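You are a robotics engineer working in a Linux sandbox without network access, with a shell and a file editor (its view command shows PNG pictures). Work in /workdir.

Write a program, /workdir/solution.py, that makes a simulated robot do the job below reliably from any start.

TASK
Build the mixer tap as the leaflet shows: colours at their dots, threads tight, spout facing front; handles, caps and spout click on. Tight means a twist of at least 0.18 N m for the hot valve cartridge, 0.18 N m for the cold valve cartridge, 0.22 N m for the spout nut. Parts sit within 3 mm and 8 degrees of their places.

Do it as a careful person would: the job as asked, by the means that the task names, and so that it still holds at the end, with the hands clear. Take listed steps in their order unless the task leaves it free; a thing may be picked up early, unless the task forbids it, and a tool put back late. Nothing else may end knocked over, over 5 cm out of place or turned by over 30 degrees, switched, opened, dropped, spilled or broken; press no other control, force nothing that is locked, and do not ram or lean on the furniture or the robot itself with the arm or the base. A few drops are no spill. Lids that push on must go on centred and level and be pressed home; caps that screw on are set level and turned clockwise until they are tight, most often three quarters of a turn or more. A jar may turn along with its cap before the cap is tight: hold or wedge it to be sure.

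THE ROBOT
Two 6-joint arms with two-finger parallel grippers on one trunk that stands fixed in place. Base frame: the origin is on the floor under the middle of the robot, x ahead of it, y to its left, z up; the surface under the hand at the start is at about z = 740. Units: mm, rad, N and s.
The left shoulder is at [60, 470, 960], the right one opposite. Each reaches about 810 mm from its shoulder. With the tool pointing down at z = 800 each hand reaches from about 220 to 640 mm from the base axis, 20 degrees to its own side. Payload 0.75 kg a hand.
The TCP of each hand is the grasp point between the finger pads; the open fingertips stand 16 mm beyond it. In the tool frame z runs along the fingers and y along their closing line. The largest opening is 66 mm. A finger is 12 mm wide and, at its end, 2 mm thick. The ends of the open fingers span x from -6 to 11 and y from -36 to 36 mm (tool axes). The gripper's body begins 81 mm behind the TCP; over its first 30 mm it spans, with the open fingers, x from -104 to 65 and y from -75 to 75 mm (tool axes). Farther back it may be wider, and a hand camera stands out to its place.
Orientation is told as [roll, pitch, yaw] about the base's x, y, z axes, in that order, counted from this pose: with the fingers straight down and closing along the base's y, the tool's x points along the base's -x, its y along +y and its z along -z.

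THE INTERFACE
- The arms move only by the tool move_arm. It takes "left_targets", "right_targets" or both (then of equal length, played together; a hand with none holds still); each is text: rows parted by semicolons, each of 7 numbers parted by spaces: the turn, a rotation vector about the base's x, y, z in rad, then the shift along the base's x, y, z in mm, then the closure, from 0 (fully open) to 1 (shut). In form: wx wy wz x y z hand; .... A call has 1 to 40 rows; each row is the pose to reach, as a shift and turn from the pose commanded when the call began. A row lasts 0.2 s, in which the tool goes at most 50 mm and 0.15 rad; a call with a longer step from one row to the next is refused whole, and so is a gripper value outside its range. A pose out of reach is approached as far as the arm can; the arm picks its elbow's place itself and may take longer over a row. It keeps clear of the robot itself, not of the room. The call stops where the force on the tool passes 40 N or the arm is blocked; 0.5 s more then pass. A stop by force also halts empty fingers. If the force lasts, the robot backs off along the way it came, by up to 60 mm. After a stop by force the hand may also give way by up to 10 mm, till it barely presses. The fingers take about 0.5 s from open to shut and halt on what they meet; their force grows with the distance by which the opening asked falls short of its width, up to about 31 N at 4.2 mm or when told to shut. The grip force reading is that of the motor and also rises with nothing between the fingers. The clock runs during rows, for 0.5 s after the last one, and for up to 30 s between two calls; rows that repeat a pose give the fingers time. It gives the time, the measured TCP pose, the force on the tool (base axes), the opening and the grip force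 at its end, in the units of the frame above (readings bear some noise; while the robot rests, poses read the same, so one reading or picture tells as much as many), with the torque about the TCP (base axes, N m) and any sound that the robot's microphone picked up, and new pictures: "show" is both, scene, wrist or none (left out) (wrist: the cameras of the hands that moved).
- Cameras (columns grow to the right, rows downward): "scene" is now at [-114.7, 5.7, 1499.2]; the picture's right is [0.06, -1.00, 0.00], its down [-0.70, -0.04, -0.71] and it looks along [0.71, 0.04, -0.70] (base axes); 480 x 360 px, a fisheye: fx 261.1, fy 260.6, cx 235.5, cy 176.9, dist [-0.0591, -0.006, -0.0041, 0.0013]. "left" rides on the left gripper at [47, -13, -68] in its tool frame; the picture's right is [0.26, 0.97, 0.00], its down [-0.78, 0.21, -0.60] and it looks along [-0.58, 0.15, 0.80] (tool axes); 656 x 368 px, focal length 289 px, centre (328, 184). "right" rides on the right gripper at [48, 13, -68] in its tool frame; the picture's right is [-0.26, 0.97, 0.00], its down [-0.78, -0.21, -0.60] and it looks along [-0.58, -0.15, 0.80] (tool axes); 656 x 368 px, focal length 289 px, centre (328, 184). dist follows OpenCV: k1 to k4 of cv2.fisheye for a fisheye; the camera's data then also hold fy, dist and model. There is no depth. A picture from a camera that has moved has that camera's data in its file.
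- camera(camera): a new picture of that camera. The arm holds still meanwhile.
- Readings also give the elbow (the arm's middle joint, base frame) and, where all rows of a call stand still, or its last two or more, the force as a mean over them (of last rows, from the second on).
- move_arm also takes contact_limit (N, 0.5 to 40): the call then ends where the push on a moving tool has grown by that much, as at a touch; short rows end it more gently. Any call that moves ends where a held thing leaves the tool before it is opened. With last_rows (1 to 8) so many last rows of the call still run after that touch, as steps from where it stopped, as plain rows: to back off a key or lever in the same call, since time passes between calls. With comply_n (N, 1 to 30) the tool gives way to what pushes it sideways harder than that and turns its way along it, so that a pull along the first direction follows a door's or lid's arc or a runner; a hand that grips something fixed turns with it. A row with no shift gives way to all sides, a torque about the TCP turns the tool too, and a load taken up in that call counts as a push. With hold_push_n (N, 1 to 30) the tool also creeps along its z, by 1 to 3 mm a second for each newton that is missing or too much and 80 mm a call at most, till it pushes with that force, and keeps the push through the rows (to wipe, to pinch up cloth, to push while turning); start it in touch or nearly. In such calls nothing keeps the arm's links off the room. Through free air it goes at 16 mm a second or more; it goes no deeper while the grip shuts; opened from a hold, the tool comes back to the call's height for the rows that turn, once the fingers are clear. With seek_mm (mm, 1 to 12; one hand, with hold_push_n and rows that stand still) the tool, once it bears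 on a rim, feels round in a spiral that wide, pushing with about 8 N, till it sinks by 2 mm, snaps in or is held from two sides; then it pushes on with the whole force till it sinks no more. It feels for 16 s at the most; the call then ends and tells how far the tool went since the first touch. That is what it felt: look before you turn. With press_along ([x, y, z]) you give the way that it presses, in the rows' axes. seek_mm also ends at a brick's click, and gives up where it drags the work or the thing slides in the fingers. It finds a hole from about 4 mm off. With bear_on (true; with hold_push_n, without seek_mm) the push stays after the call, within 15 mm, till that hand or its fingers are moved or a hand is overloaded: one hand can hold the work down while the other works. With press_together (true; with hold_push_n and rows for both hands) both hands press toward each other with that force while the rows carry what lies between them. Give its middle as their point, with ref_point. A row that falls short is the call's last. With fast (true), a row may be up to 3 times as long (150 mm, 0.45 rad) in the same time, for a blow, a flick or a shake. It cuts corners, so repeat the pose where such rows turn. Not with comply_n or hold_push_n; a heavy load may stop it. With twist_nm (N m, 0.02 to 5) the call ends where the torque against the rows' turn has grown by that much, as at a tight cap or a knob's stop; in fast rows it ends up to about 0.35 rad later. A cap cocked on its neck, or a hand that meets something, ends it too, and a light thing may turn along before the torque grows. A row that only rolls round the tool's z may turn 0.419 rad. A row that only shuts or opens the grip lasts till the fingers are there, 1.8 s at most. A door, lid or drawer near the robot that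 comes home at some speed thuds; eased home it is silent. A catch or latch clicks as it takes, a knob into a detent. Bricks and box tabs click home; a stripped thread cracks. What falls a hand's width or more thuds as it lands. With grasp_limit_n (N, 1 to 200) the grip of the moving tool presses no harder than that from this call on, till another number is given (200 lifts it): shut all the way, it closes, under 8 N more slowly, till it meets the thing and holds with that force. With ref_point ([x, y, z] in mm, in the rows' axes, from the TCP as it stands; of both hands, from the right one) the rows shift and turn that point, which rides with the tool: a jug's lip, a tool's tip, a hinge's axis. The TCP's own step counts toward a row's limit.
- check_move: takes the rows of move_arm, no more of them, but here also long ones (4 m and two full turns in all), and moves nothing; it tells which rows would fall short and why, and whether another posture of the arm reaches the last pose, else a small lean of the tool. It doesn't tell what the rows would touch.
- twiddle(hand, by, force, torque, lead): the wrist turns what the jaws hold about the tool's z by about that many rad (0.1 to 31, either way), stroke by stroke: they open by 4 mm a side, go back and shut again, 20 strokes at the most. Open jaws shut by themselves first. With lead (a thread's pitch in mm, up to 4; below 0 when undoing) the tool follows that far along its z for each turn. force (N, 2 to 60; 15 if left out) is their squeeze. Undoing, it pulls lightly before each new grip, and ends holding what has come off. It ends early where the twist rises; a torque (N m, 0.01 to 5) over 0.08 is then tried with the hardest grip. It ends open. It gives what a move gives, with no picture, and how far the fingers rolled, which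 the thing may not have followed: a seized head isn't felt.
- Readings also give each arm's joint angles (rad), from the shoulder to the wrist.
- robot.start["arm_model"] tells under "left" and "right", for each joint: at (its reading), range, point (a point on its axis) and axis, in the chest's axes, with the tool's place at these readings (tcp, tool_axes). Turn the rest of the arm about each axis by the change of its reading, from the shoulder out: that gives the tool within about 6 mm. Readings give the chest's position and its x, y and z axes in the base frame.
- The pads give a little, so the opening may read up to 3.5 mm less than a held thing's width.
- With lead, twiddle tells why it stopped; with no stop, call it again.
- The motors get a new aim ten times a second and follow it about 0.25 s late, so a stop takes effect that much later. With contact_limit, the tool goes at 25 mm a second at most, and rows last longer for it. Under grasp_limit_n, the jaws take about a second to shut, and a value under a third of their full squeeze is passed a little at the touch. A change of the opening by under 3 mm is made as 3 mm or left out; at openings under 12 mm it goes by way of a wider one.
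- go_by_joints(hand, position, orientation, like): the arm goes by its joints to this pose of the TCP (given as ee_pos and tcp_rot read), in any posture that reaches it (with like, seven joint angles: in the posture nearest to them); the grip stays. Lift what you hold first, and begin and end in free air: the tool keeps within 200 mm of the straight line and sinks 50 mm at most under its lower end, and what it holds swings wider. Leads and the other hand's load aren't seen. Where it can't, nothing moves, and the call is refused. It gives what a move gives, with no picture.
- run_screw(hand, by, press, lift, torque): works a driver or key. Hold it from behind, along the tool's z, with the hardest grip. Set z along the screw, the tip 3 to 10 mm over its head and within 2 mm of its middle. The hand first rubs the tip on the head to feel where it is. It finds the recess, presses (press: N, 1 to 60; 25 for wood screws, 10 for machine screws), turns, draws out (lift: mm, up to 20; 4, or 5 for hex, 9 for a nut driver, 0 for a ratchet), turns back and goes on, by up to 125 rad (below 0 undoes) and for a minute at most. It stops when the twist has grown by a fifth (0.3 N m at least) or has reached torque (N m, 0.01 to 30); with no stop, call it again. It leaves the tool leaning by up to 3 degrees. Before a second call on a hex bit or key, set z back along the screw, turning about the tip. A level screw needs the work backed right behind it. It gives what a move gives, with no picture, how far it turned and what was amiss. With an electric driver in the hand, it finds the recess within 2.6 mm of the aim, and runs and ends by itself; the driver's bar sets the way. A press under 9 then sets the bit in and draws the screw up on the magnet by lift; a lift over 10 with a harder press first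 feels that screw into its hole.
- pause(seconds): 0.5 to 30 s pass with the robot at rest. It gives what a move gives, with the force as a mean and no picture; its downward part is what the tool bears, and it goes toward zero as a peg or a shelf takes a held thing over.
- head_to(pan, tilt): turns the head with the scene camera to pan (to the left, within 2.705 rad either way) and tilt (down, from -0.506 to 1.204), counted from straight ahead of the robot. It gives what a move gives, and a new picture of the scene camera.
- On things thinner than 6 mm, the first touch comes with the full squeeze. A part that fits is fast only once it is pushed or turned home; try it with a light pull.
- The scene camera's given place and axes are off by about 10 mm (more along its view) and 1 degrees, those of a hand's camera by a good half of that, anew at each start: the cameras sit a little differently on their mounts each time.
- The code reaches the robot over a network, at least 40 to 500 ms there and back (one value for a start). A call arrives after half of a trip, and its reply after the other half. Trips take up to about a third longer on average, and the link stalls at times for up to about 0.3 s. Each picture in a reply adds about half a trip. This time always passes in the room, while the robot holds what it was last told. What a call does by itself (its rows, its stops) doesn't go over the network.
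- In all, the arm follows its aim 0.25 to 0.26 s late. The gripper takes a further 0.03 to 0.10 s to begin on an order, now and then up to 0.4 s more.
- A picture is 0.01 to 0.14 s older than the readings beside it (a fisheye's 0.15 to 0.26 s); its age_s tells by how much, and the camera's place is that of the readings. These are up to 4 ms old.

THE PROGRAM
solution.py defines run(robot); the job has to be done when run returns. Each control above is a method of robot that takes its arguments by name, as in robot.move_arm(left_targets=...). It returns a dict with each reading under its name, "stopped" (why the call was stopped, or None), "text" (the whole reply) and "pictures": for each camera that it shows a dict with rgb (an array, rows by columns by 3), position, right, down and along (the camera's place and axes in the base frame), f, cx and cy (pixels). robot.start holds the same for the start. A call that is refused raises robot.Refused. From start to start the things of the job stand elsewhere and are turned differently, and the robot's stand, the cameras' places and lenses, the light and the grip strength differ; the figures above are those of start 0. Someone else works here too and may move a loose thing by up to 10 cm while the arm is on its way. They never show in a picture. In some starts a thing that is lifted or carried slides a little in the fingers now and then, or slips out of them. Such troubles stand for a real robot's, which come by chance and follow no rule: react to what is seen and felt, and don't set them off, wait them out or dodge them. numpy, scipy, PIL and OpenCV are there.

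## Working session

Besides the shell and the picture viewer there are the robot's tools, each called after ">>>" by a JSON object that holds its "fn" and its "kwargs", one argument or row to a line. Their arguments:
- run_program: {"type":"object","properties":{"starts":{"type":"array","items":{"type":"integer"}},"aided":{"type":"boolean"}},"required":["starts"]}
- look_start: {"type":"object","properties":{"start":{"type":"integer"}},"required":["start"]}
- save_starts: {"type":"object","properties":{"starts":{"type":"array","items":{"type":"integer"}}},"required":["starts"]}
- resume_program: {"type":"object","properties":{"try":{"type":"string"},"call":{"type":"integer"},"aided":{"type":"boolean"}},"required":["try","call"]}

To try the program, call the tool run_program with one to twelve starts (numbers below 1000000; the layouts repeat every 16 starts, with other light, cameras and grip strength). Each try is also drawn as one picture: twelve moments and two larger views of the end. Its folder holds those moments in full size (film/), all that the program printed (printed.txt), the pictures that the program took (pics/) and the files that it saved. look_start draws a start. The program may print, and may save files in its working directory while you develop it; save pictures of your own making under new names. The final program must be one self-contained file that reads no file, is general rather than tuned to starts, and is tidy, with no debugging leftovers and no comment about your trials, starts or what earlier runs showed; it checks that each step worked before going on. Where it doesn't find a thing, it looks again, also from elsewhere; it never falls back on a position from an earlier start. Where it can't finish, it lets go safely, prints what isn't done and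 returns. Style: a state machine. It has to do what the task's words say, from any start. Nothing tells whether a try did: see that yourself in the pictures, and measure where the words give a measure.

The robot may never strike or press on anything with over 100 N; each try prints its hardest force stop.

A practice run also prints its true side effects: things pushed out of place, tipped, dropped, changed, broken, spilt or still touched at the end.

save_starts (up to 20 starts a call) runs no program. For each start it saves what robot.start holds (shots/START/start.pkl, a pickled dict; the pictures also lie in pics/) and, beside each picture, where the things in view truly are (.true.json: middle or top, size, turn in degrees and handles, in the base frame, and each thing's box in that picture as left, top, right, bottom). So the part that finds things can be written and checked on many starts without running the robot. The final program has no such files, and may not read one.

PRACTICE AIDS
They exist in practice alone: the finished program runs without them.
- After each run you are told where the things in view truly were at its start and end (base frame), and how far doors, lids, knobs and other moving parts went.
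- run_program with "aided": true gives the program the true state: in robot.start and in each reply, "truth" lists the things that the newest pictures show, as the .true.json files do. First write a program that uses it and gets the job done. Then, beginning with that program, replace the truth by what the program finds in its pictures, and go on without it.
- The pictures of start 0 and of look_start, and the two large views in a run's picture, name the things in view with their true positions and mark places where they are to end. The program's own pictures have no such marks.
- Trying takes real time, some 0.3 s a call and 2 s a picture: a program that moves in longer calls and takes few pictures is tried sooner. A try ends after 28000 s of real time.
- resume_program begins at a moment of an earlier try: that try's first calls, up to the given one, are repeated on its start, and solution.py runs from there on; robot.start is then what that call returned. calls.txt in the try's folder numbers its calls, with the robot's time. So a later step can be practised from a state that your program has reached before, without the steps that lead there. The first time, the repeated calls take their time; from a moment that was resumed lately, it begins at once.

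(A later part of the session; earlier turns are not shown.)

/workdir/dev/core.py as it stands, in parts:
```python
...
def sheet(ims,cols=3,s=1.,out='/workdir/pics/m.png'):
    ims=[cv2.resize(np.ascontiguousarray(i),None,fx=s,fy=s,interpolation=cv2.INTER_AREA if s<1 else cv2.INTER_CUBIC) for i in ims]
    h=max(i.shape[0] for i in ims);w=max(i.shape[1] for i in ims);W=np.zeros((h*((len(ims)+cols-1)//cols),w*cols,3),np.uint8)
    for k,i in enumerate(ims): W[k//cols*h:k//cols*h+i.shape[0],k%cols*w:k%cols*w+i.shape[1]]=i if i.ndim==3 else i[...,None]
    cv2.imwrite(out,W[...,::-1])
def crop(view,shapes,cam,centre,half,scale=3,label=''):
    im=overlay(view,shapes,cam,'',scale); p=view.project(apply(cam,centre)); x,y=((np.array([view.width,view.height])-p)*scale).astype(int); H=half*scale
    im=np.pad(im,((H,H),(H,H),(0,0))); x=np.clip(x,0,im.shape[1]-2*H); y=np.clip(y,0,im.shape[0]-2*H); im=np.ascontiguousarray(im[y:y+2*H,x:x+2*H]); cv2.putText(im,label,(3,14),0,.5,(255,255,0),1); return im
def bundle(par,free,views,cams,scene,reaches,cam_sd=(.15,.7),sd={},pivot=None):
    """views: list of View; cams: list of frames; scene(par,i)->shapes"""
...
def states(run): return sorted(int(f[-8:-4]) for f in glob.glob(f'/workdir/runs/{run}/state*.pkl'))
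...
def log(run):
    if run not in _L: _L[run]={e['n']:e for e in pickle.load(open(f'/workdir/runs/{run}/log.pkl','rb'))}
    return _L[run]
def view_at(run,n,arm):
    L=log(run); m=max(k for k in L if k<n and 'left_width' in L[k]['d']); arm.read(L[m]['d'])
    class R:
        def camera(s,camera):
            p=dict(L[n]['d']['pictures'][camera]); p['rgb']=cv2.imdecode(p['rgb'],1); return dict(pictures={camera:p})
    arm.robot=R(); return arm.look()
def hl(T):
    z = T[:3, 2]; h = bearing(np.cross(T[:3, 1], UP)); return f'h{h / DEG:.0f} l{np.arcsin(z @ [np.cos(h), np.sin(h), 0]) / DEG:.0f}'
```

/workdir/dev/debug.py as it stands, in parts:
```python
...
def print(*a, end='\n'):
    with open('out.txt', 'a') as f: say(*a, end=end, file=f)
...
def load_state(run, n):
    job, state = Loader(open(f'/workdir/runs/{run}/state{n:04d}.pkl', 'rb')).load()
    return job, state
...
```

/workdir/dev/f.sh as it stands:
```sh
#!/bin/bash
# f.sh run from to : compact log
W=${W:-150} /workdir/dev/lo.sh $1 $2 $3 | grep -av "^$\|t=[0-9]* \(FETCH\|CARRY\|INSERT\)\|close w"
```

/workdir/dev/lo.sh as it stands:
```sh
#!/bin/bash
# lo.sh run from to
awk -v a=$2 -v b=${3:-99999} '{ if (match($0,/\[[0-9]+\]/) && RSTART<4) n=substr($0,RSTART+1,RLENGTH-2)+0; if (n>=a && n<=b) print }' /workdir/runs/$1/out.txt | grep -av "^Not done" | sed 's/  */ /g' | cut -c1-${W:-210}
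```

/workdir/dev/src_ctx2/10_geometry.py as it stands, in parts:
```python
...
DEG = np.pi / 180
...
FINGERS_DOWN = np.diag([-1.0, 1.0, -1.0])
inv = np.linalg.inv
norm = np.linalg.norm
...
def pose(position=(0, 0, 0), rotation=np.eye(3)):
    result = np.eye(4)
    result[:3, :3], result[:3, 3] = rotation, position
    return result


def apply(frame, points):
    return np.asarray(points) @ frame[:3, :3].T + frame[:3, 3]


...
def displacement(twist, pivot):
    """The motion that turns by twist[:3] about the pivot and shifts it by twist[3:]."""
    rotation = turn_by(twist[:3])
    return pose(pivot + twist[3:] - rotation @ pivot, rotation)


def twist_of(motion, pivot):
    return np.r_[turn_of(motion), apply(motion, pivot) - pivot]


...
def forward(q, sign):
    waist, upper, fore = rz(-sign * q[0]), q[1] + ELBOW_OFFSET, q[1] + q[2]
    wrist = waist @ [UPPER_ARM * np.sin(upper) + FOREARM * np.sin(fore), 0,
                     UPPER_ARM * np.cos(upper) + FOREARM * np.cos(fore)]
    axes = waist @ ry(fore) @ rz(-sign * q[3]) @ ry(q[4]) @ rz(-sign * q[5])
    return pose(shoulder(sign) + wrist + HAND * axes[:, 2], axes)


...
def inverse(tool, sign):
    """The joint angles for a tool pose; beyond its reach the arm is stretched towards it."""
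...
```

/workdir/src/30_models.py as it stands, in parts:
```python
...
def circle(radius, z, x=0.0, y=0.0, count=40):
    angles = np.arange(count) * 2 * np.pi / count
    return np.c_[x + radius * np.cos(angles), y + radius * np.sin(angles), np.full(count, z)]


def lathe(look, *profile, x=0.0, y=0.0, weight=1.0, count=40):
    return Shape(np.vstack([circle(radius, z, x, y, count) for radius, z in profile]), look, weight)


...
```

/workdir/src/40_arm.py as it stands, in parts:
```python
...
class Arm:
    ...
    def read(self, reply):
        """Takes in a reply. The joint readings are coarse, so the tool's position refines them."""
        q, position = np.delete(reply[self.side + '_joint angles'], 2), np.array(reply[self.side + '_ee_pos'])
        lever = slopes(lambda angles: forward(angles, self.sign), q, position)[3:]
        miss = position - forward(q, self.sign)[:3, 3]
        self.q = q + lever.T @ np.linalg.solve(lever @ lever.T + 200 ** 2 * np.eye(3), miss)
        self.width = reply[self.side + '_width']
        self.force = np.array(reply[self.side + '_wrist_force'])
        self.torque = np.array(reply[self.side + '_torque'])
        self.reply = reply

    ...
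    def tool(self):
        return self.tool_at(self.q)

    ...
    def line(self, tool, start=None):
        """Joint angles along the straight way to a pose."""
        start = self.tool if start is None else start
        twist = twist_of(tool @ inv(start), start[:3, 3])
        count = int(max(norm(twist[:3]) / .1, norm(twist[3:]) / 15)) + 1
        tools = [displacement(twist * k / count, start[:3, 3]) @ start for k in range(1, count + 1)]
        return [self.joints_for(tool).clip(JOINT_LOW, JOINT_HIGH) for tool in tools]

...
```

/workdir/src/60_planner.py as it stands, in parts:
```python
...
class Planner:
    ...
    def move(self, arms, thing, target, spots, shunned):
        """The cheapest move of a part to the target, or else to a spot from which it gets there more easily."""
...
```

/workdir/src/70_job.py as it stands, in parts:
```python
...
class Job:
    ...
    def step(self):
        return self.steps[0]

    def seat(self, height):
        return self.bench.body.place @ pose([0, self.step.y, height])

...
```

View /workdir/pics/m.png

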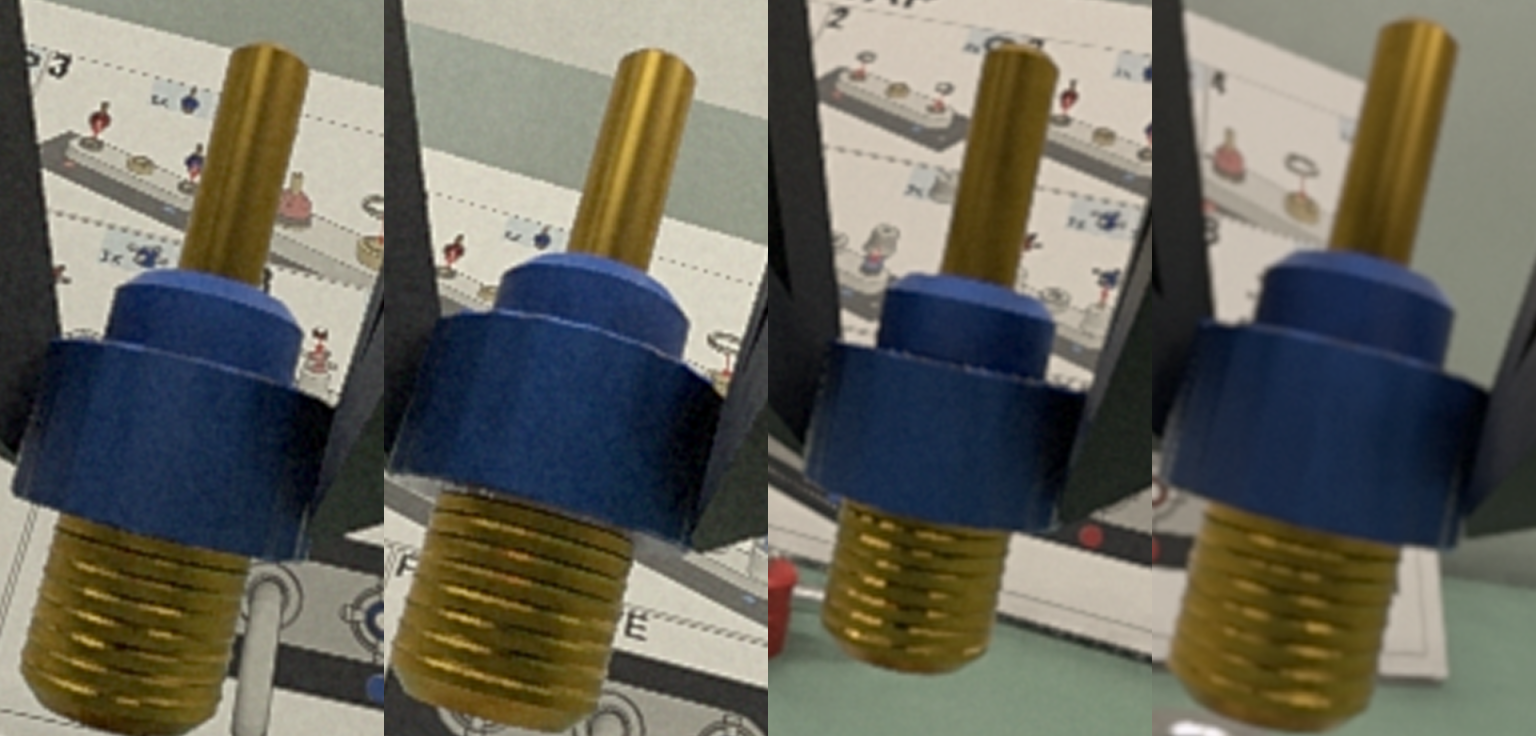

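```bash
cd /workdir; cat > dev/t46.py <<'E'
exec(open('/workdir/dev/core.py').read())
views=[];cams=[];cols=[]
import copy
for run in sorted(glob.glob('/workdir/runs/032_*')):
    run=run.split('/')[-1]; L=log(run)
    for s in states(run):
        job,st=load_state(run,s)
        if st=='carry' and 'cartr' in job.held.name:
            arm=job.arm; held=job.held
            for k in ([k for k in L if k>s and L[k]['name']=='camera'][0],):
                v=view_at(run,k,arm); views.append(v); cams.append(arm.eye@held.place); cols.append(held.name.split()[0]); print(run,k,hl(job.move.put))
P=dict(rt=8.5,c0=1.2,cr0=1.2,z0=15.6,z1=28.3,R=13.25,rn=8.65,zn=35.5,cn=1.8,crn=1.8,rs=3.5,L=61.3,cs=.8,crs=.8)
def scene(p,i):
    c=cols[i]; S=[lathe('brass',(p['rt']-p['cr0'],0),(p['rt'],p['c0']),(p['rt'],p['z0'])),lathe(c,(p['R'],p['z0']),(p['R'],p['z1'])),
      lathe(c,(p['rn'],p['z1']),(p['rn'],p['zn']-p['cn']),(p['rn']-p['crn'],p['zn'])),lathe('brass',(p['rs'],p['zn']),(p['rs'],p['L']-p['cs']),(p['rs']-p['crs'],p['L']))]
    order=np.argsort([-norm(apply(cams[i],[0,0,z])) for z in (8,22,32,48)])
    if inv(cams[i])[2,3]>36: order=[0,1,2,3]
    elif inv(cams[i])[2,3]<28: order=[3,2,0,1]
    print(inv(cams[i])[:3,3]) if p is P else 0
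    return [S[k]._replace(doubt=True) for k in order]
[scene(P,i) for i in range(len(views))]
par,c2=bundle(P,list(P),views,cams,scene,[14,12,10,8,6,5,4,3,3,2,2,2,2],cam_sd=(4,3),sd=dict(L=.2,R=.1,c0=.5,cr0=.5,cn=.7,crn=.7,cs=.4,crs=.4),pivot=[0,0,23])
for c,d,i in zip(cams,c2,range(99)):
    t=twist_of(inv(c)@d,np.array([0,0,23.])); f=apply(inv(c)@d,[0,0,0]); print('rot',t[:3]/DEG,'mid',t[3:],'foot',f)
sheet([crop(v,scene(par,i),c2[i],[0,0,30],115,2,str(i)) for i,v in enumerate(views)],4,.8)
E
python dev/t46.py
```

```text
032_start0 125 h-179 l-60
032_start0 289 h1 l50
032_start1 101 h-80 l50
032_start1 293 h-120 l-60
032_start13 113 h-80 l60
032_start13 305 h-30 l60
032_start4 97 h130 l-60
032_start4 260 h-10 l60
032_start4 326 h-10 l70
[-40.69  18.3  103.94]
[-91.74 -17.86  35.19]
[-85.42 -13.6   34.49]
[-39.23  -9.01  85.35]
[-82.68 -12.41  26.25]
[-82.82 -12.03  27.06]
[-38.51  14.74  92.91]
[-80.63 -15.41  23.72]
[-77.82 -16.07   8.36]
rt=8.68(0.04) c0=1.82(0.11) cr0=1.89(0.13) z0=15.74(0.09) z1=29.33(0.13) R=13.17(0.06) rn=8.83(0.05) zn=37.82(0.15) cn=2.13(0.10) crn=2.33(0.13) rs=3.86(0.02) L=61.31(0.18) cs=0.77(0.16) crs=0.75(0.18)
share [0.98 0.89 0.95 0.82 0.95 0.93 0.96 0.96 0.93]
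rot [0.27 2.44 0.41] mid [ 1.91  0.11 -2.97] foot [ 0.93  0.22 -2.95]
rot [-0.11  1.45  1.38] mid [-0.19 -0.08 -1.53] foot [-0.77 -0.13 -1.52]
rot [0.01 3.65 2.74] mid [-0.36 -0.11 -2.22] foot [-1.83 -0.14 -2.18]
rot [ 0.13  1.16 -1.02] mid [-0.07 -0.09 -1.19] foot [-0.54 -0.04 -1.19]
rot [-0.57  3.92 -1.5 ] mid [-0.75 -0.17 -0.99] foot [-2.33 -0.38 -0.93]
rot [-0.29  4.44  1.12] mid [-1.11 -0.09 -0.83] foot [-2.89 -0.23 -0.76]
rot [-0.14  0.28 -0.59] mid [ 0.62  0.18 -0.5 ] foot [ 0.5   0.12 -0.5 ]
rot [-0.36  4.45 -0.99] mid [ 1.81 -0.12 -2.36] foot [ 0.03 -0.25 -2.29]
rot [-0.16  1.16  0.7 ] mid [ 1.05 -0.12 -1.37] foot [ 0.59 -0.18 -1.37]
```

View /workdir/pics/m.png

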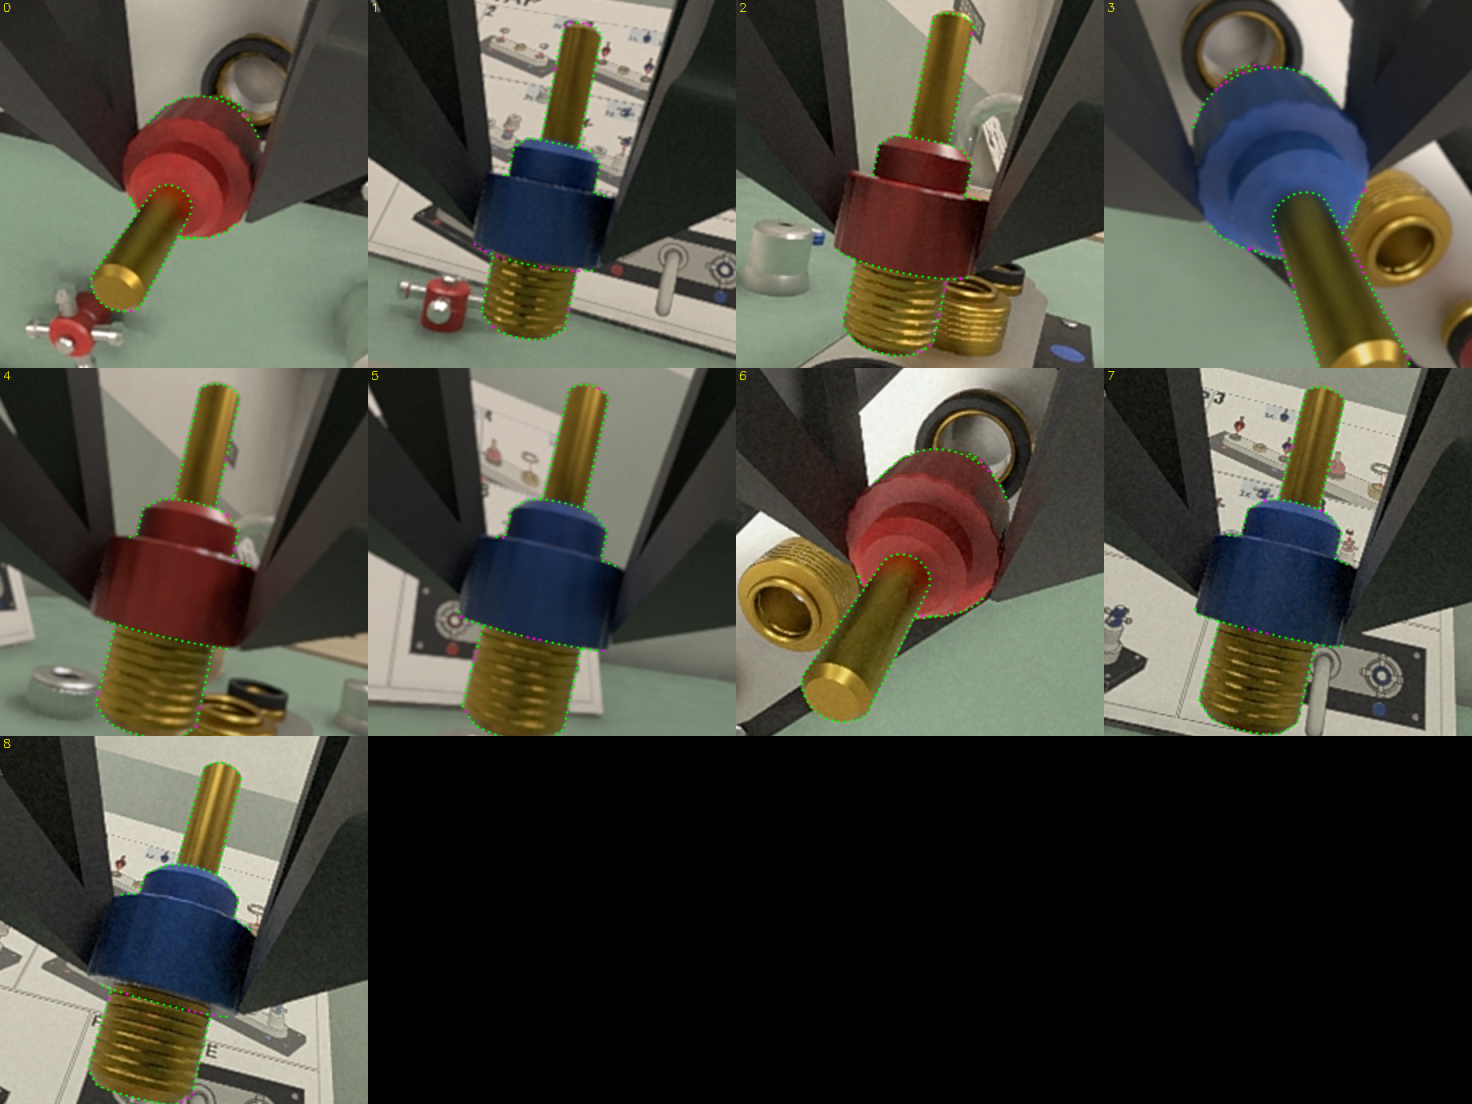

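```bash
cd /workdir; dev/f.sh 032_start1 432 455 | grep -av see_body | cut -c1-130; python dev/sh.py 032_start1 447_1 461_0 474_0 502_1 -c 4 -s 0.75 --crop 400,100,900,650
```

```text
 [434] fit see_held 0.77 119 r[ 0.5 -1.8 0.2] t[0.2 0. 0. ]
 [441] come foot [ 0.5 0.5 63.6] tilt 0.1
 [442] steer foot [ 1.1 1.2 61.9] tilt 0.1
 [443] steer foot [ 0.9 1.1 60.2] tilt 0.2
 [444] steer foot [ 0.7 1.1 60. ] tilt 0.3
 [445] bear F0 foot [ 0.7 1.3 59.8] tilt 0.2
[448] t=938 INSPECT gland ring
 [449] fit inspect 0.71 80 r[-1.4 -1.8 -0. ] t[ 0.3 0.1 -3.5]
 truth [('nylon gland ring', [506.0, -141.0, 796.0], 45, -131.0)]
[449] t=938 CHOOSE nut
 plan right 0.0 at [ 493. -339. 753.] pick h20 l0 put h40 l0 to [ 488. -146. 794.] cpu 0.8
 [451] fit see_part 0.93 118 r[-0. -0. 0.] t[ 1.3 -0.3 0.6]
 [455] come miss [-0.2 -0.3 -0.4] a0.4
3 (412, 1500, 3)
```

View /workdir/pics/m.png

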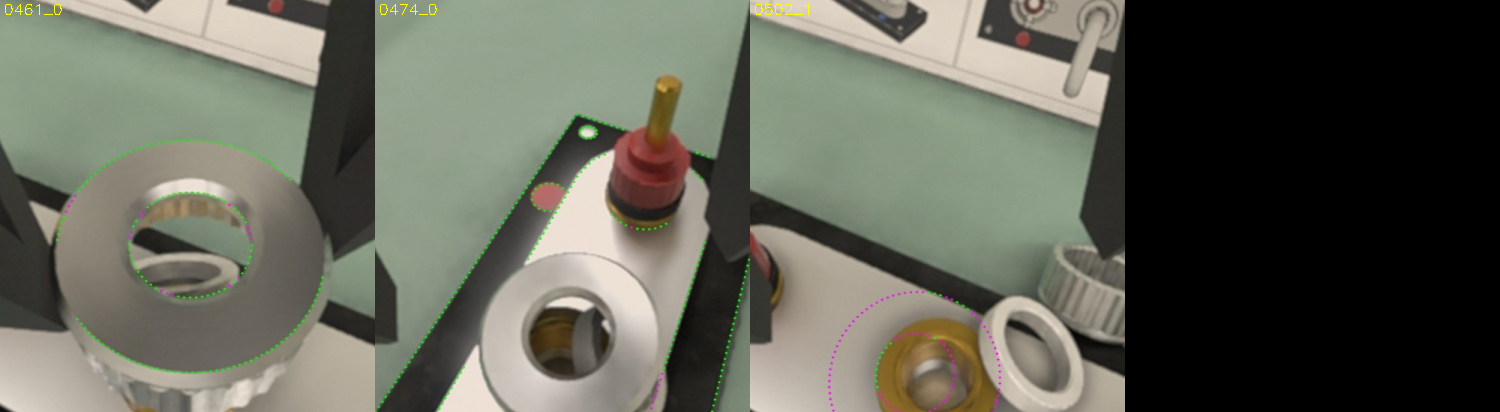

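```bash
cd /workdir; cat > dev/tr.py <<'E'
exec(open('/workdir/dev/core.py').read())
# trace: run state_n last
run=sys.argv[1]; a,b=int(sys.argv[2]),int(sys.argv[3]); n=max(s for s in states(run) if s<=a and load_state(run,s)[1] in ('insert','screw','fetch'))
job,_=load_state(run,n); arm=job.arm or job.move.arm; L=log(run); held=job.held.place if job.held else np.eye(4)
for k in range(a,b+1):
    d=L[k]['d']
    if 'left_width' not in d: continue
    q=arm.q; arm.read(d); P=inv(job.seat(0))@arm.tool@held
    print(k,P[:3,3].round(1),'tilt',(P[:2,2]/DEG).round(1),'dq',((arm.q-q)*1e3).round().astype(int),'F',arm.force.round().astype(int),'w',arm.width,d['clock'],[t['centre']+[t['tilt']] for t in d.get('truth',[]) if job.step.name.split()[-1] in t['name']] if 0 else '')
E
python dev/tr.py 032_start1 435 448; python dev/sh.py 032_start1 431_0 434_0 449_1 -c 3 -s 0.9 --crop 400,100,950,650; dev/f.sh 032_start1 422 434 | cut -c1-130
```

```text
435 [ 1.2  1.  76.3] tilt [-0.4 -0.4] dq [  0   1  20   2 -30   1] F [5 4 0] w 32.0 918.6 
436 [ 1.   0.9 68.8] tilt [-0.2 -0.2] dq [  0  13   1   0 -10   0] F [-4 -3  1] w 32.0 920.5 
437 [ 1.1  1.2 63.1] tilt [-0.1 -0.2] dq [ 0 10  0  0 -9  2] F [-2 -2  1] w 32.0 922.0 
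438 [ 0.5  0.6 63.3] tilt [ 0.1 -0. ] dq [ 0  0 -1  0  4 -2] F [-6 -5  0] w 32.0 923.4 
439 [ 0.8  0.8 63.4] tilt [ 0.  -0.1] dq [ 0  0 -1  0  0  0] F [-4 -4  0] w 32.0 924.7 
440 [ 0.5  0.5 63.5] tilt [0.1 0. ] dq [0 0 0 0 2 0] F [-4 -4 -1] w 32.0 926.0 
441 [ 0.5  0.5 63.6] tilt [0.1 0. ] dq [ 0  0 -1  0  2  0] F [-4 -4 -1] w 32.0 927.2 
442 [ 1.1  1.2 61.9] tilt [ 0.  -0.1] dq [ 0  3  0  0 -6  0] F [-4 -3  1] w 32.0 928.7 
443 [ 0.9  1.1 60.2] tilt [0.1 0.2] dq [ 1  6 -5 -2  5  9] F [-6 -6  4] w 32.0 930.0 
444 [ 0.7  1.1 60. ] tilt [0.1 0.3] dq [ 1  1 -1 -2  2  0] F [-9 -7  6] w 32.0 931.2 
445 [ 0.7  1.3 59.8] tilt [0.  0.2] dq [ 0 -1  3  0 -4  0] F [2 4 2] w 32.0 933.4 
446 [ 2.8  2.8 63.9] tilt [-0.3  0. ] dq [  0   0 -14   0   9   0] F [-5 -6  0] w 32.0 934.6 
447 [ 3.9  3.7 63.8] tilt [-0.5 -0.2] dq [ 0  1 -2 -1 -5  0] F [3 3 1] w 47.2 936.1 
448 [  1.   10.7 111.2] tilt [-0.5 -0.2] dq [ 13 -47 -76   8 121 -14] F [ 0  0 -3] w 47.2 938.1 
3 (495, 1485, 3)
 [423] fit see_body 0.68 312 r[-0.1 0.1 -0. ] t[-0.5 -0.1 0. ]
 [423] fit inspect 0.87 75 r[0.1 0.1 0.1] t[-0.3 -0.3 0.5]
 truth [('hot valve cartridge', [490.0, -74.0, 809.0], 0, 68.0), ('cold valve cartridge', [490.0, -226.0, 809.0], 0, -146.0)]
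[423] t=894 CHOOSE gland ring
 plan right 0.6 at [ 334. -376. 744.] pick h20 l-10 put h120 l-10 to [ 488. -146. 798.] cpu 1.1
 [425] fit see_body 0.39 36 r[ 0. -0.1 -0. ] t[ 0.8 -0.2 0.8]
 [425] fit see_part 1.00 118 r[-0. 0. -0.] t[ 1.2 -0.2 0.5]
 [428] come miss [-0.4 0.1 -0. ] a0.6
 [431] fit see_held 0.97 147 r[-0.1 -3.3 0. ] t[ 1.5 -0. 1.3]
 [434] fit see_held 0.77 119 r[ 0.5 -1.8 0.2] t[0.2 0. 0. ]
 [434] fit see_body 0.89 243 r[-0. -0.1 0. ] t[-0.2 -0.2 0.3]
```

View /workdir/pics/m.png

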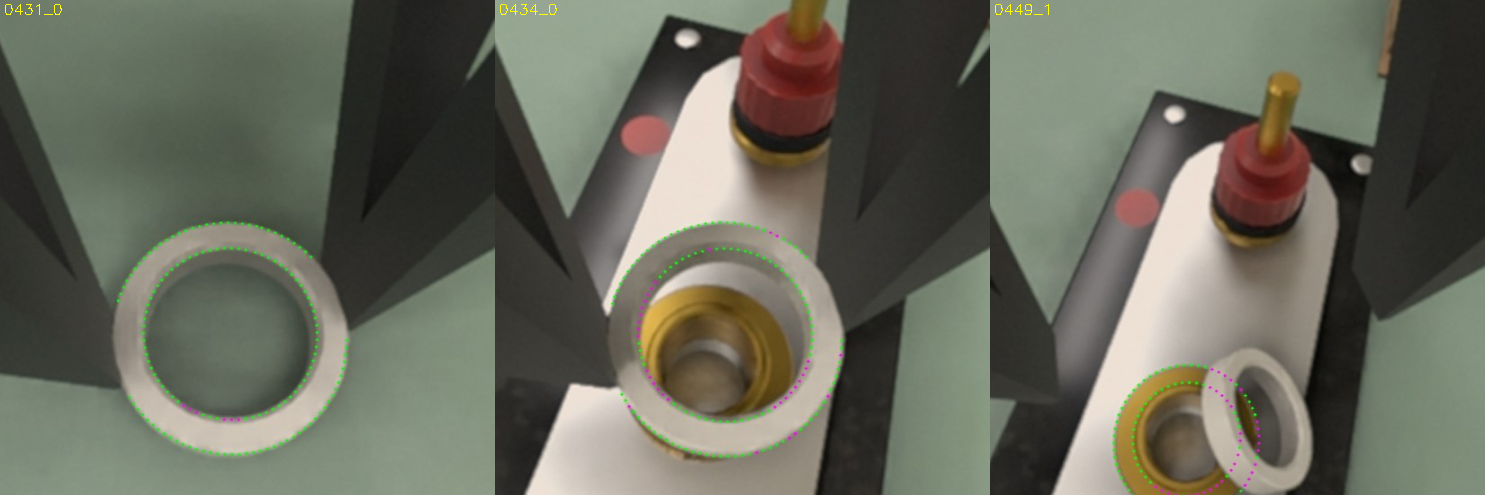

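```bash
cd /workdir; cat > dev/cmd.py <<'E'
def replay(run):
    """per arm: list of (n, commanded q path, measured q, reply) rebuilt from the rows"""
    L=log(run); out={'left':[], 'right':[]}; T={}
    job,_=load_state(run,states(run)[0]); arms={a.side:a for a in job.arms}
    for n in sorted(L):
        e=L[n]; d=e['d']
        if e['name']=='go_by_joints':
            s=e['kw']['hand']; T[s]=pose(e['kw']['position'],Rotation.from_euler('xyz',e['kw']['orientation']).as_matrix()@FINGERS_DOWN)
        elif e['name']=='move_arm':
            s='left' if 'left_targets' in e['kw'] else 'right'; a=arms[s]
            if s not in T: continue
            rows=np.array([r.split() for r in e['kw'][s+'_targets'].split(';')],float)
            P=[displacement(r[:6],T[s][:3,3])@T[s] for r in rows]; T[s]=P[-1]; a.read(d)
            out[s].append((n,np.array([inverse(p,a.sign) for p in P]),a.q.copy(),d,rows[-1,6]))
            if d['stopped']: T[s]=forward(a.q,a.sign)
    return out
E
cat > dev/t47.py <<'E'
exec(open('/workdir/dev/core.py').read()); exec(open('/workdir/dev/cmd.py').read())
R=replay(sys.argv[1]); a,b=int(sys.argv[2]),int(sys.argv[3])
for s in R:
    for p,(n,C,q,d,h) in zip(R[s],R[s][1:]):
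        if a<=n<=b: print(n,len(C),'dcmd',((C[-1]-p[1][-1])*1e3).round().astype(int),'dq',((q-p[2])*1e3).round().astype(int),'lag',((C[-1]-q)*1e3).round().astype(int),'F',np.round(d[s+'_wrist_force']),q)
E
python dev/t47.py 032_start1 433 447
```

```text
433 25 dcmd [  386   506 -1065  -183   441 -1313] dq [  385   475 -1078  -189   455 -1312] lag [ 0 -8  5  3 -8 -1] F [2. 2. 3.] [ 0.74  0.79  1.09 -0.26  1.28 -1.26]
435 2 dcmd [  1 -21  22   1 -28   5] dq [  0   1  20   2 -30   1] lag [  0 -30   8   2  -6   3] F [ 5.  4. -0.] [ 0.74  0.79  1.11 -0.26  1.25 -1.26]
436 5 dcmd [  0  35 -14  -2  -3   2] dq [  0  13   1   0 -10   0] lag [ 0 -8 -8  0  1  5] F [-4. -3.  1.] [ 0.74  0.81  1.11 -0.26  1.24 -1.26]
437 3 dcmd [ 0 11  1  0 -7  2] dq [ 0 10  0  0 -9  2] lag [ 0 -8 -6  0  3  4] F [-2. -2.  1.] [ 0.74  0.82  1.11 -0.26  1.23 -1.25]
438 3 dcmd [ 0 -9  0  0  6  0] dq [ 0  0 -1  0  4 -2] lag [  0 -17  -6  -1   5   7] F [-6. -5. -0.] [ 0.74  0.82  1.11 -0.26  1.23 -1.26]
439 2 dcmd [ 0  0 -1  0  1  0] dq [ 0  0 -1  0  0  0] lag [  0 -17  -5  -1   5   7] F [-4. -4.  0.] [ 0.74  0.82  1.11 -0.26  1.23 -1.26]
440 2 dcmd [ 0  0 -1  0  1  0] dq [0 0 0 0 2 0] lag [  0 -17  -6   0   4   6] F [-4. -4. -1.] [ 0.74  0.82  1.11 -0.26  1.23 -1.26]
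441 2 dcmd [0 0 0 0 0 0] dq [ 0  0 -1  0  2  0] lag [  0 -18  -5   0   3   6] F [-4. -4. -1.] [ 0.74  0.82  1.11 -0.26  1.24 -1.26]
442 3 dcmd [ 0 13 -1  0 -9  1] dq [ 0  3  0  0 -6  0] lag [ 0 -8 -6  0  0  7] F [-4. -3.  1.] [ 0.74  0.82  1.11 -0.26  1.23 -1.26]
443 2 dcmd [0 8 0 0 4 1] dq [ 1  6 -5 -2  5  9] lag [-1 -6 -1  1 -1 -1] F [-6. -6.  4.] [ 0.75  0.83  1.1  -0.26  1.23 -1.25]
444 2 dcmd [ 1  7 -5 -4  4 -3] dq [ 1  1 -1 -2  2  0] lag [-1  0 -5 -1  1 -3] F [-9. -7.  6.] [ 0.75  0.83  1.1  -0.26  1.24 -1.25]
445 6 dcmd [ -3 -51  27   4 -28   3] dq [ 0 -1  3  0 -4  0] lag [ -5 -50  19   3 -23   0] F [2. 4. 2.] [ 0.75  0.83  1.1  -0.26  1.23 -1.25]
446 2 dcmd [  5  21 -25  -4  22   0] dq [  0   0 -14   0   9   0] lag [  0 -29   8   0 -10   0] F [-5. -6. -0.] [ 0.75  0.83  1.09 -0.26  1.24 -1.25]
447 2 dcmd [0 0 0 0 0 0] dq [ 0  1 -2 -1 -5  0] lag [  0 -30  10   1  -5   0] F [3. 3. 1.] [ 0.75  0.83  1.09 -0.27  1.24 -1.25]
```

```bash
cd /workdir; cat > dev/t48.py <<'E'
exec(open('/workdir/dev/core.py').read()); exec(open('/workdir/dev/cmd.py').read())
ims=[]
def plot(x,y,c,label,xr,yr):
    im=np.full((330,380,3),255,np.uint8)
    f=lambda a,b:(int((a-xr[0])/(xr[1]-xr[0])*379),int(329-(b-yr[0])/(yr[1]-yr[0])*329))
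    for g in range(-60,61,10): cv2.line(im,f(xr[0],g),f(xr[1],g),(200,200,200) if g else (0,0,0)); cv2.line(im,f(g,yr[0]),f(g,yr[1]),(200,200,200) if g else (0,0,0))
    for a,b,k in zip(x,y,c): cv2.circle(im,f(a,b),2,k,-1)
    cv2.putText(im,label,(3,14),0,.5,(0,0,0),1); return im
for run,s in (('032_start1','right'),('032_start0','left'),('032_start4','left')):
    R=replay(run)[s]; L=log(run); job,_=load_state(run,states(run)[0])
    free=[(p,r) for p,r in zip(R,R[1:]) if r[4]<.9]
    lag=np.array([r[1][-1]-r[2] for p,r in free])*1e3; dq=np.array([r[2]-p[2] for p,r in free])*1e3; dc=np.array([r[1][-1]-p[1][-1] for p,r in free])*1e3
    for j in (1,2,4):
        col=[(255,0,0) if d>1.5 else (0,0,255) if d<-1.5 else (0,160,0) for d in dq[:,j]]
        ims.append(plot(dc[:,j].clip(-58,58),lag[:,j],col,f'{run} j{j} lag vs dcmd',(-60,60),(-55,25)))
    col=[(255,0,0) if d>1.5 else (0,0,255) if d<-1.5 else (0,160,0) for d in dq[:,2]]
    ims.append(plot(lag[:,1],lag[:,2],col,'lag3 vs lag2',(-60,20),(-30,30)))
sheet(ims,4)
E
python dev/t48.py
```

```text
(no output)
```

View /workdir/pics/m.png

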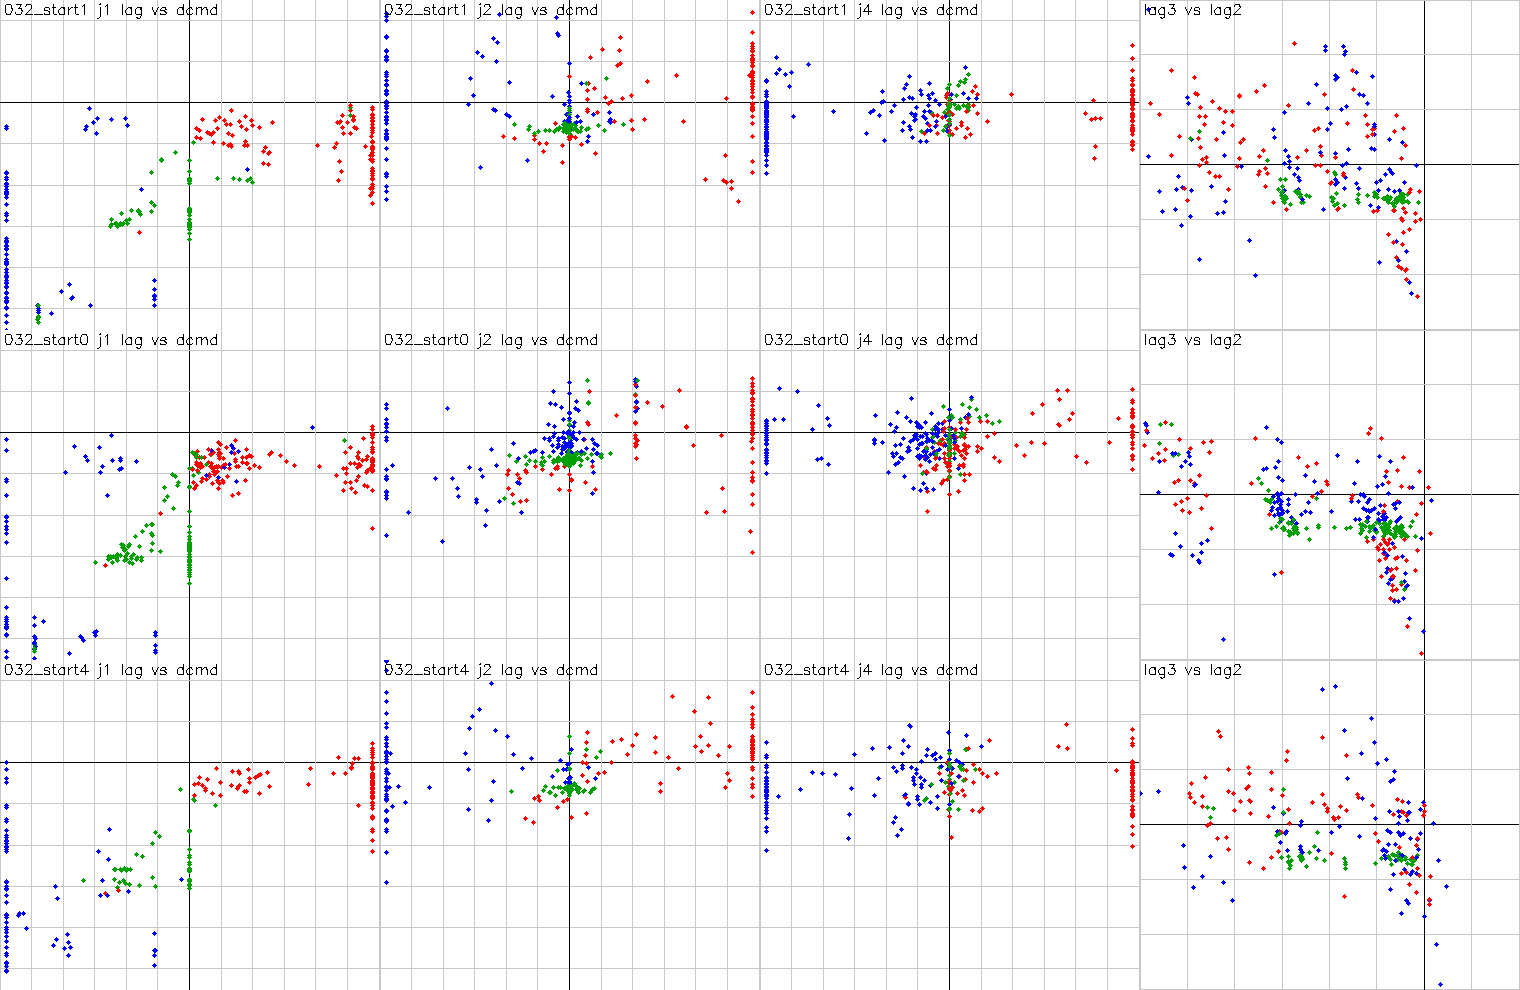

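```bash
cd /workdir; python dev/sh.py 032_start0 559_0 562_0 767_0 805_0 831_0 834_0 862_0 865_0 889_0 892_0 919_0 922_0 -c 4 -s 0.85 --crop 440,130,880,570; cp pics/m.png pics/m2.png; python dev/sh.py 032_start0 940_1 825_1 855_1 881_1 -c 2 -s 0.6
```

```text
12 (1122, 1496, 3)
4 (884, 1574, 3)
```

View /workdir/pics/m2.png

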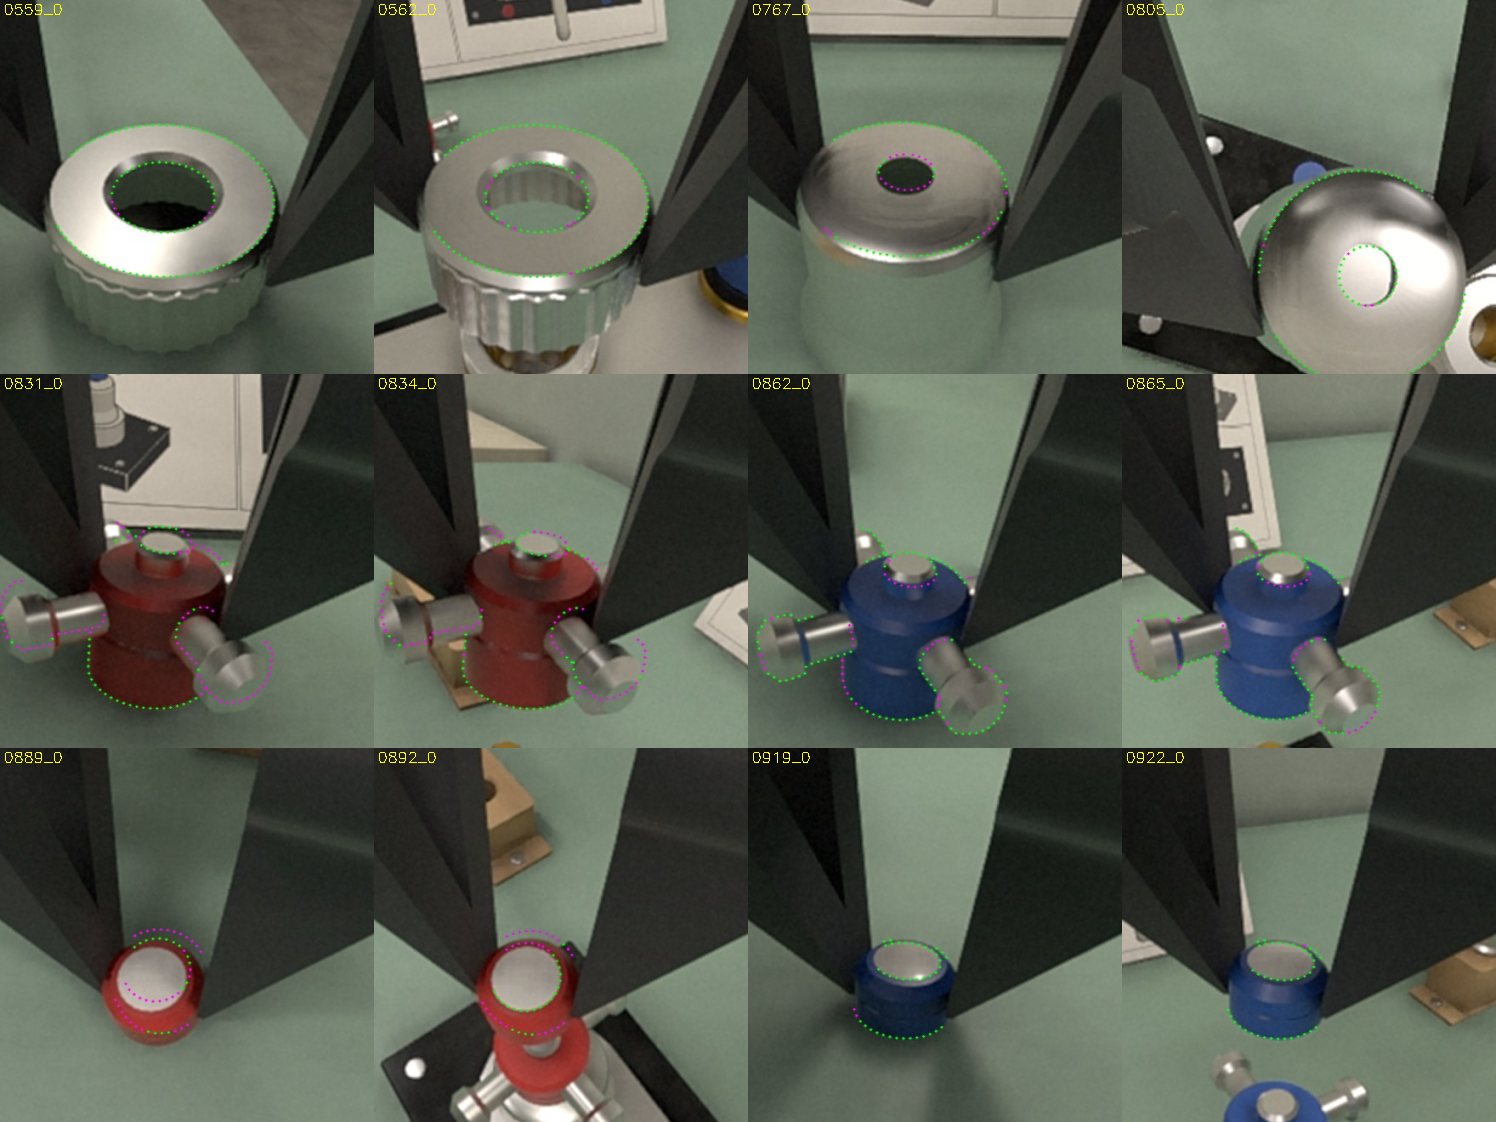

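View /workdir/pics/m.png

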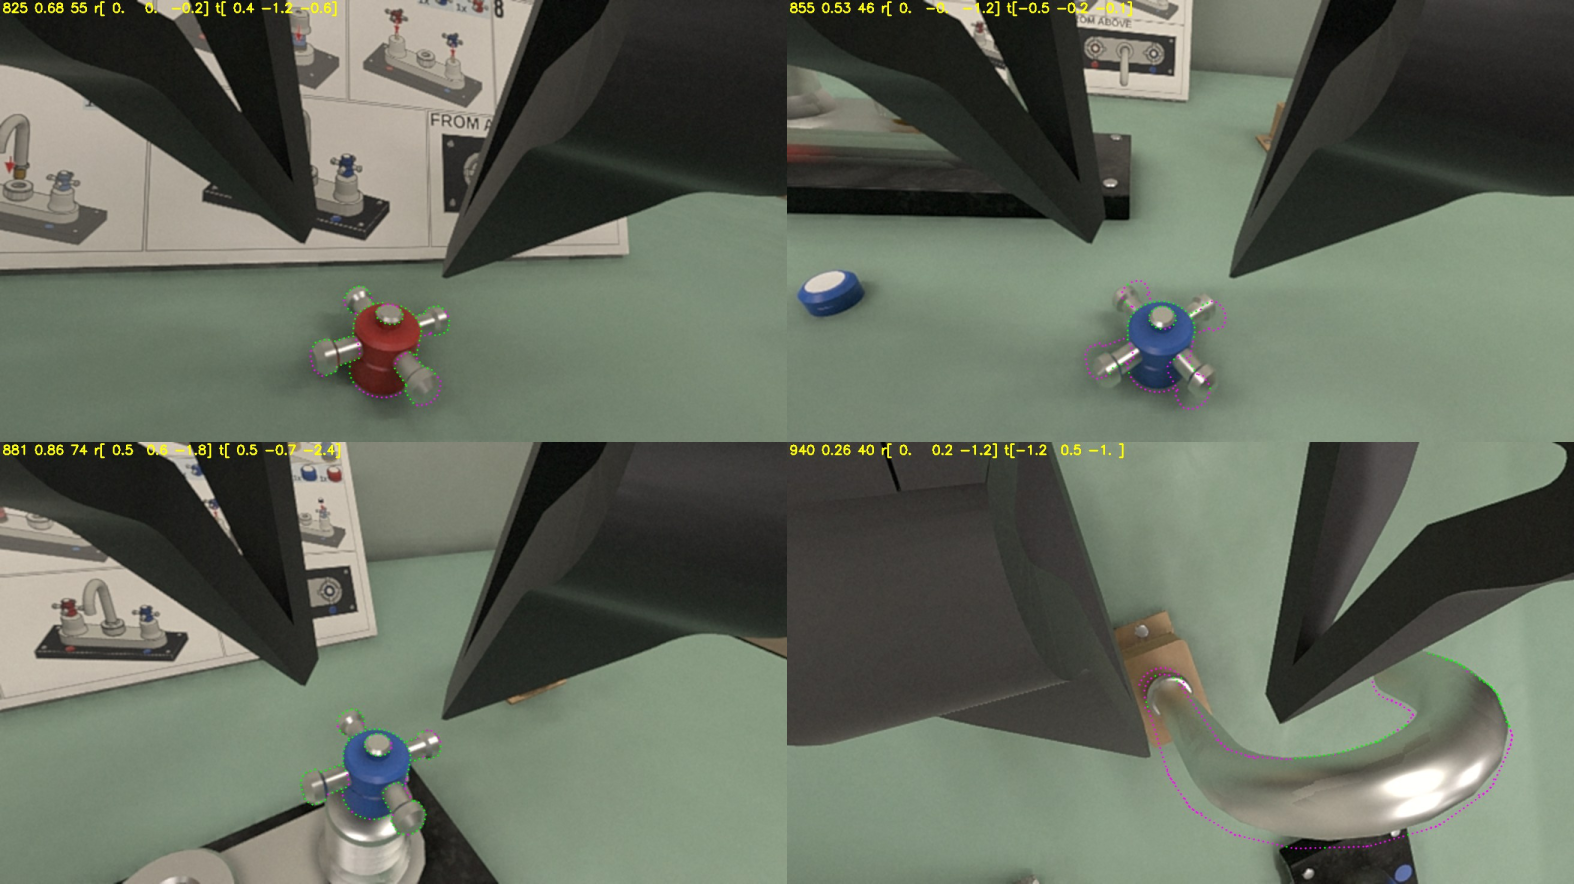

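```bash
cd /workdir; cat > dev/t49.py <<'E'
exec(open('/workdir/dev/core.py').read())
for run in ('032_start0','032_start1'):
    L=log(run)
    for s in states(run):
        job,st=load_state(run,s)
        if st=='carry':
            arm=job.arm; k=s-1; P=[]
            for n in (k-4,k-3,k-2): arm.read(L[n]['d']); P.append(arm.tool[:3,3])
            print(run,s,job.held.name,(P[1]-P[0]).round(1),(P[2]-P[1]).round(1))
E
python dev/t49.py
```

```text
032_start0 58 seal [-0.4  0.4 -0. ] [-0.1  0.   0.1]
032_start0 82 seal [-0.2  0.3  0.1] [ 0.  -0.   0.2]
032_start0 123 red cartridge [-1.4  1.9 -6.2] [ 1.2 -0.8  1. ]
032_start0 287 blue cartridge [ 0.  -0.1  0. ] [ 0.3 -0.1 -0. ]
032_start0 511 gland ring [-1.5  0.6 -1.9] [ 0.7 -0.1  0.8]
032_start0 560 nut [ 0.3 -0.1  0.1] [ 1.2  0.8 -0.1]
032_start0 768 shroud [ 0.3 -0.9 -0.6] [ 1.1 -0.3  1.5]
032_start0 803 shroud [-0.4 -0.5 -2.4] [0.1 0.  0.2]
032_start0 832 red handle [ -2.9   1.7 -12.1] [ 0.9 -0.9  1.6]
032_start0 863 blue handle [ 0.2 -1.1  0.2] [0.1 0.1 0.1]
032_start0 890 red cap [ 0.1  0.2 -3.8] [2.3 0.1 1.4]
032_start0 920 blue cap [-0.5 -0.7 -0.5] [-0.1  0.4  0.5]
032_start1 50 seal [-0.5 -1.2 -0.3] [-0.9 -0.5  0.1]
032_start1 76 seal [1.6 0.1 0.2] [0.3 0.  0.1]
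032_start1 99 red cartridge [-0.6  0.6 -1.9] [ 0.5 -0.6 -0.6]
032_start1 291 blue cartridge [ 0.1 -0.3 -4.8] [-0.8 -0.3 -0.7]
032_start1 432 gland ring [ 0.4 -0.  -4. ] [0.8 0.8 0.4]
032_start1 459 nut [0.9 0.4 0.2] [0.1 0.1 0.1]
```

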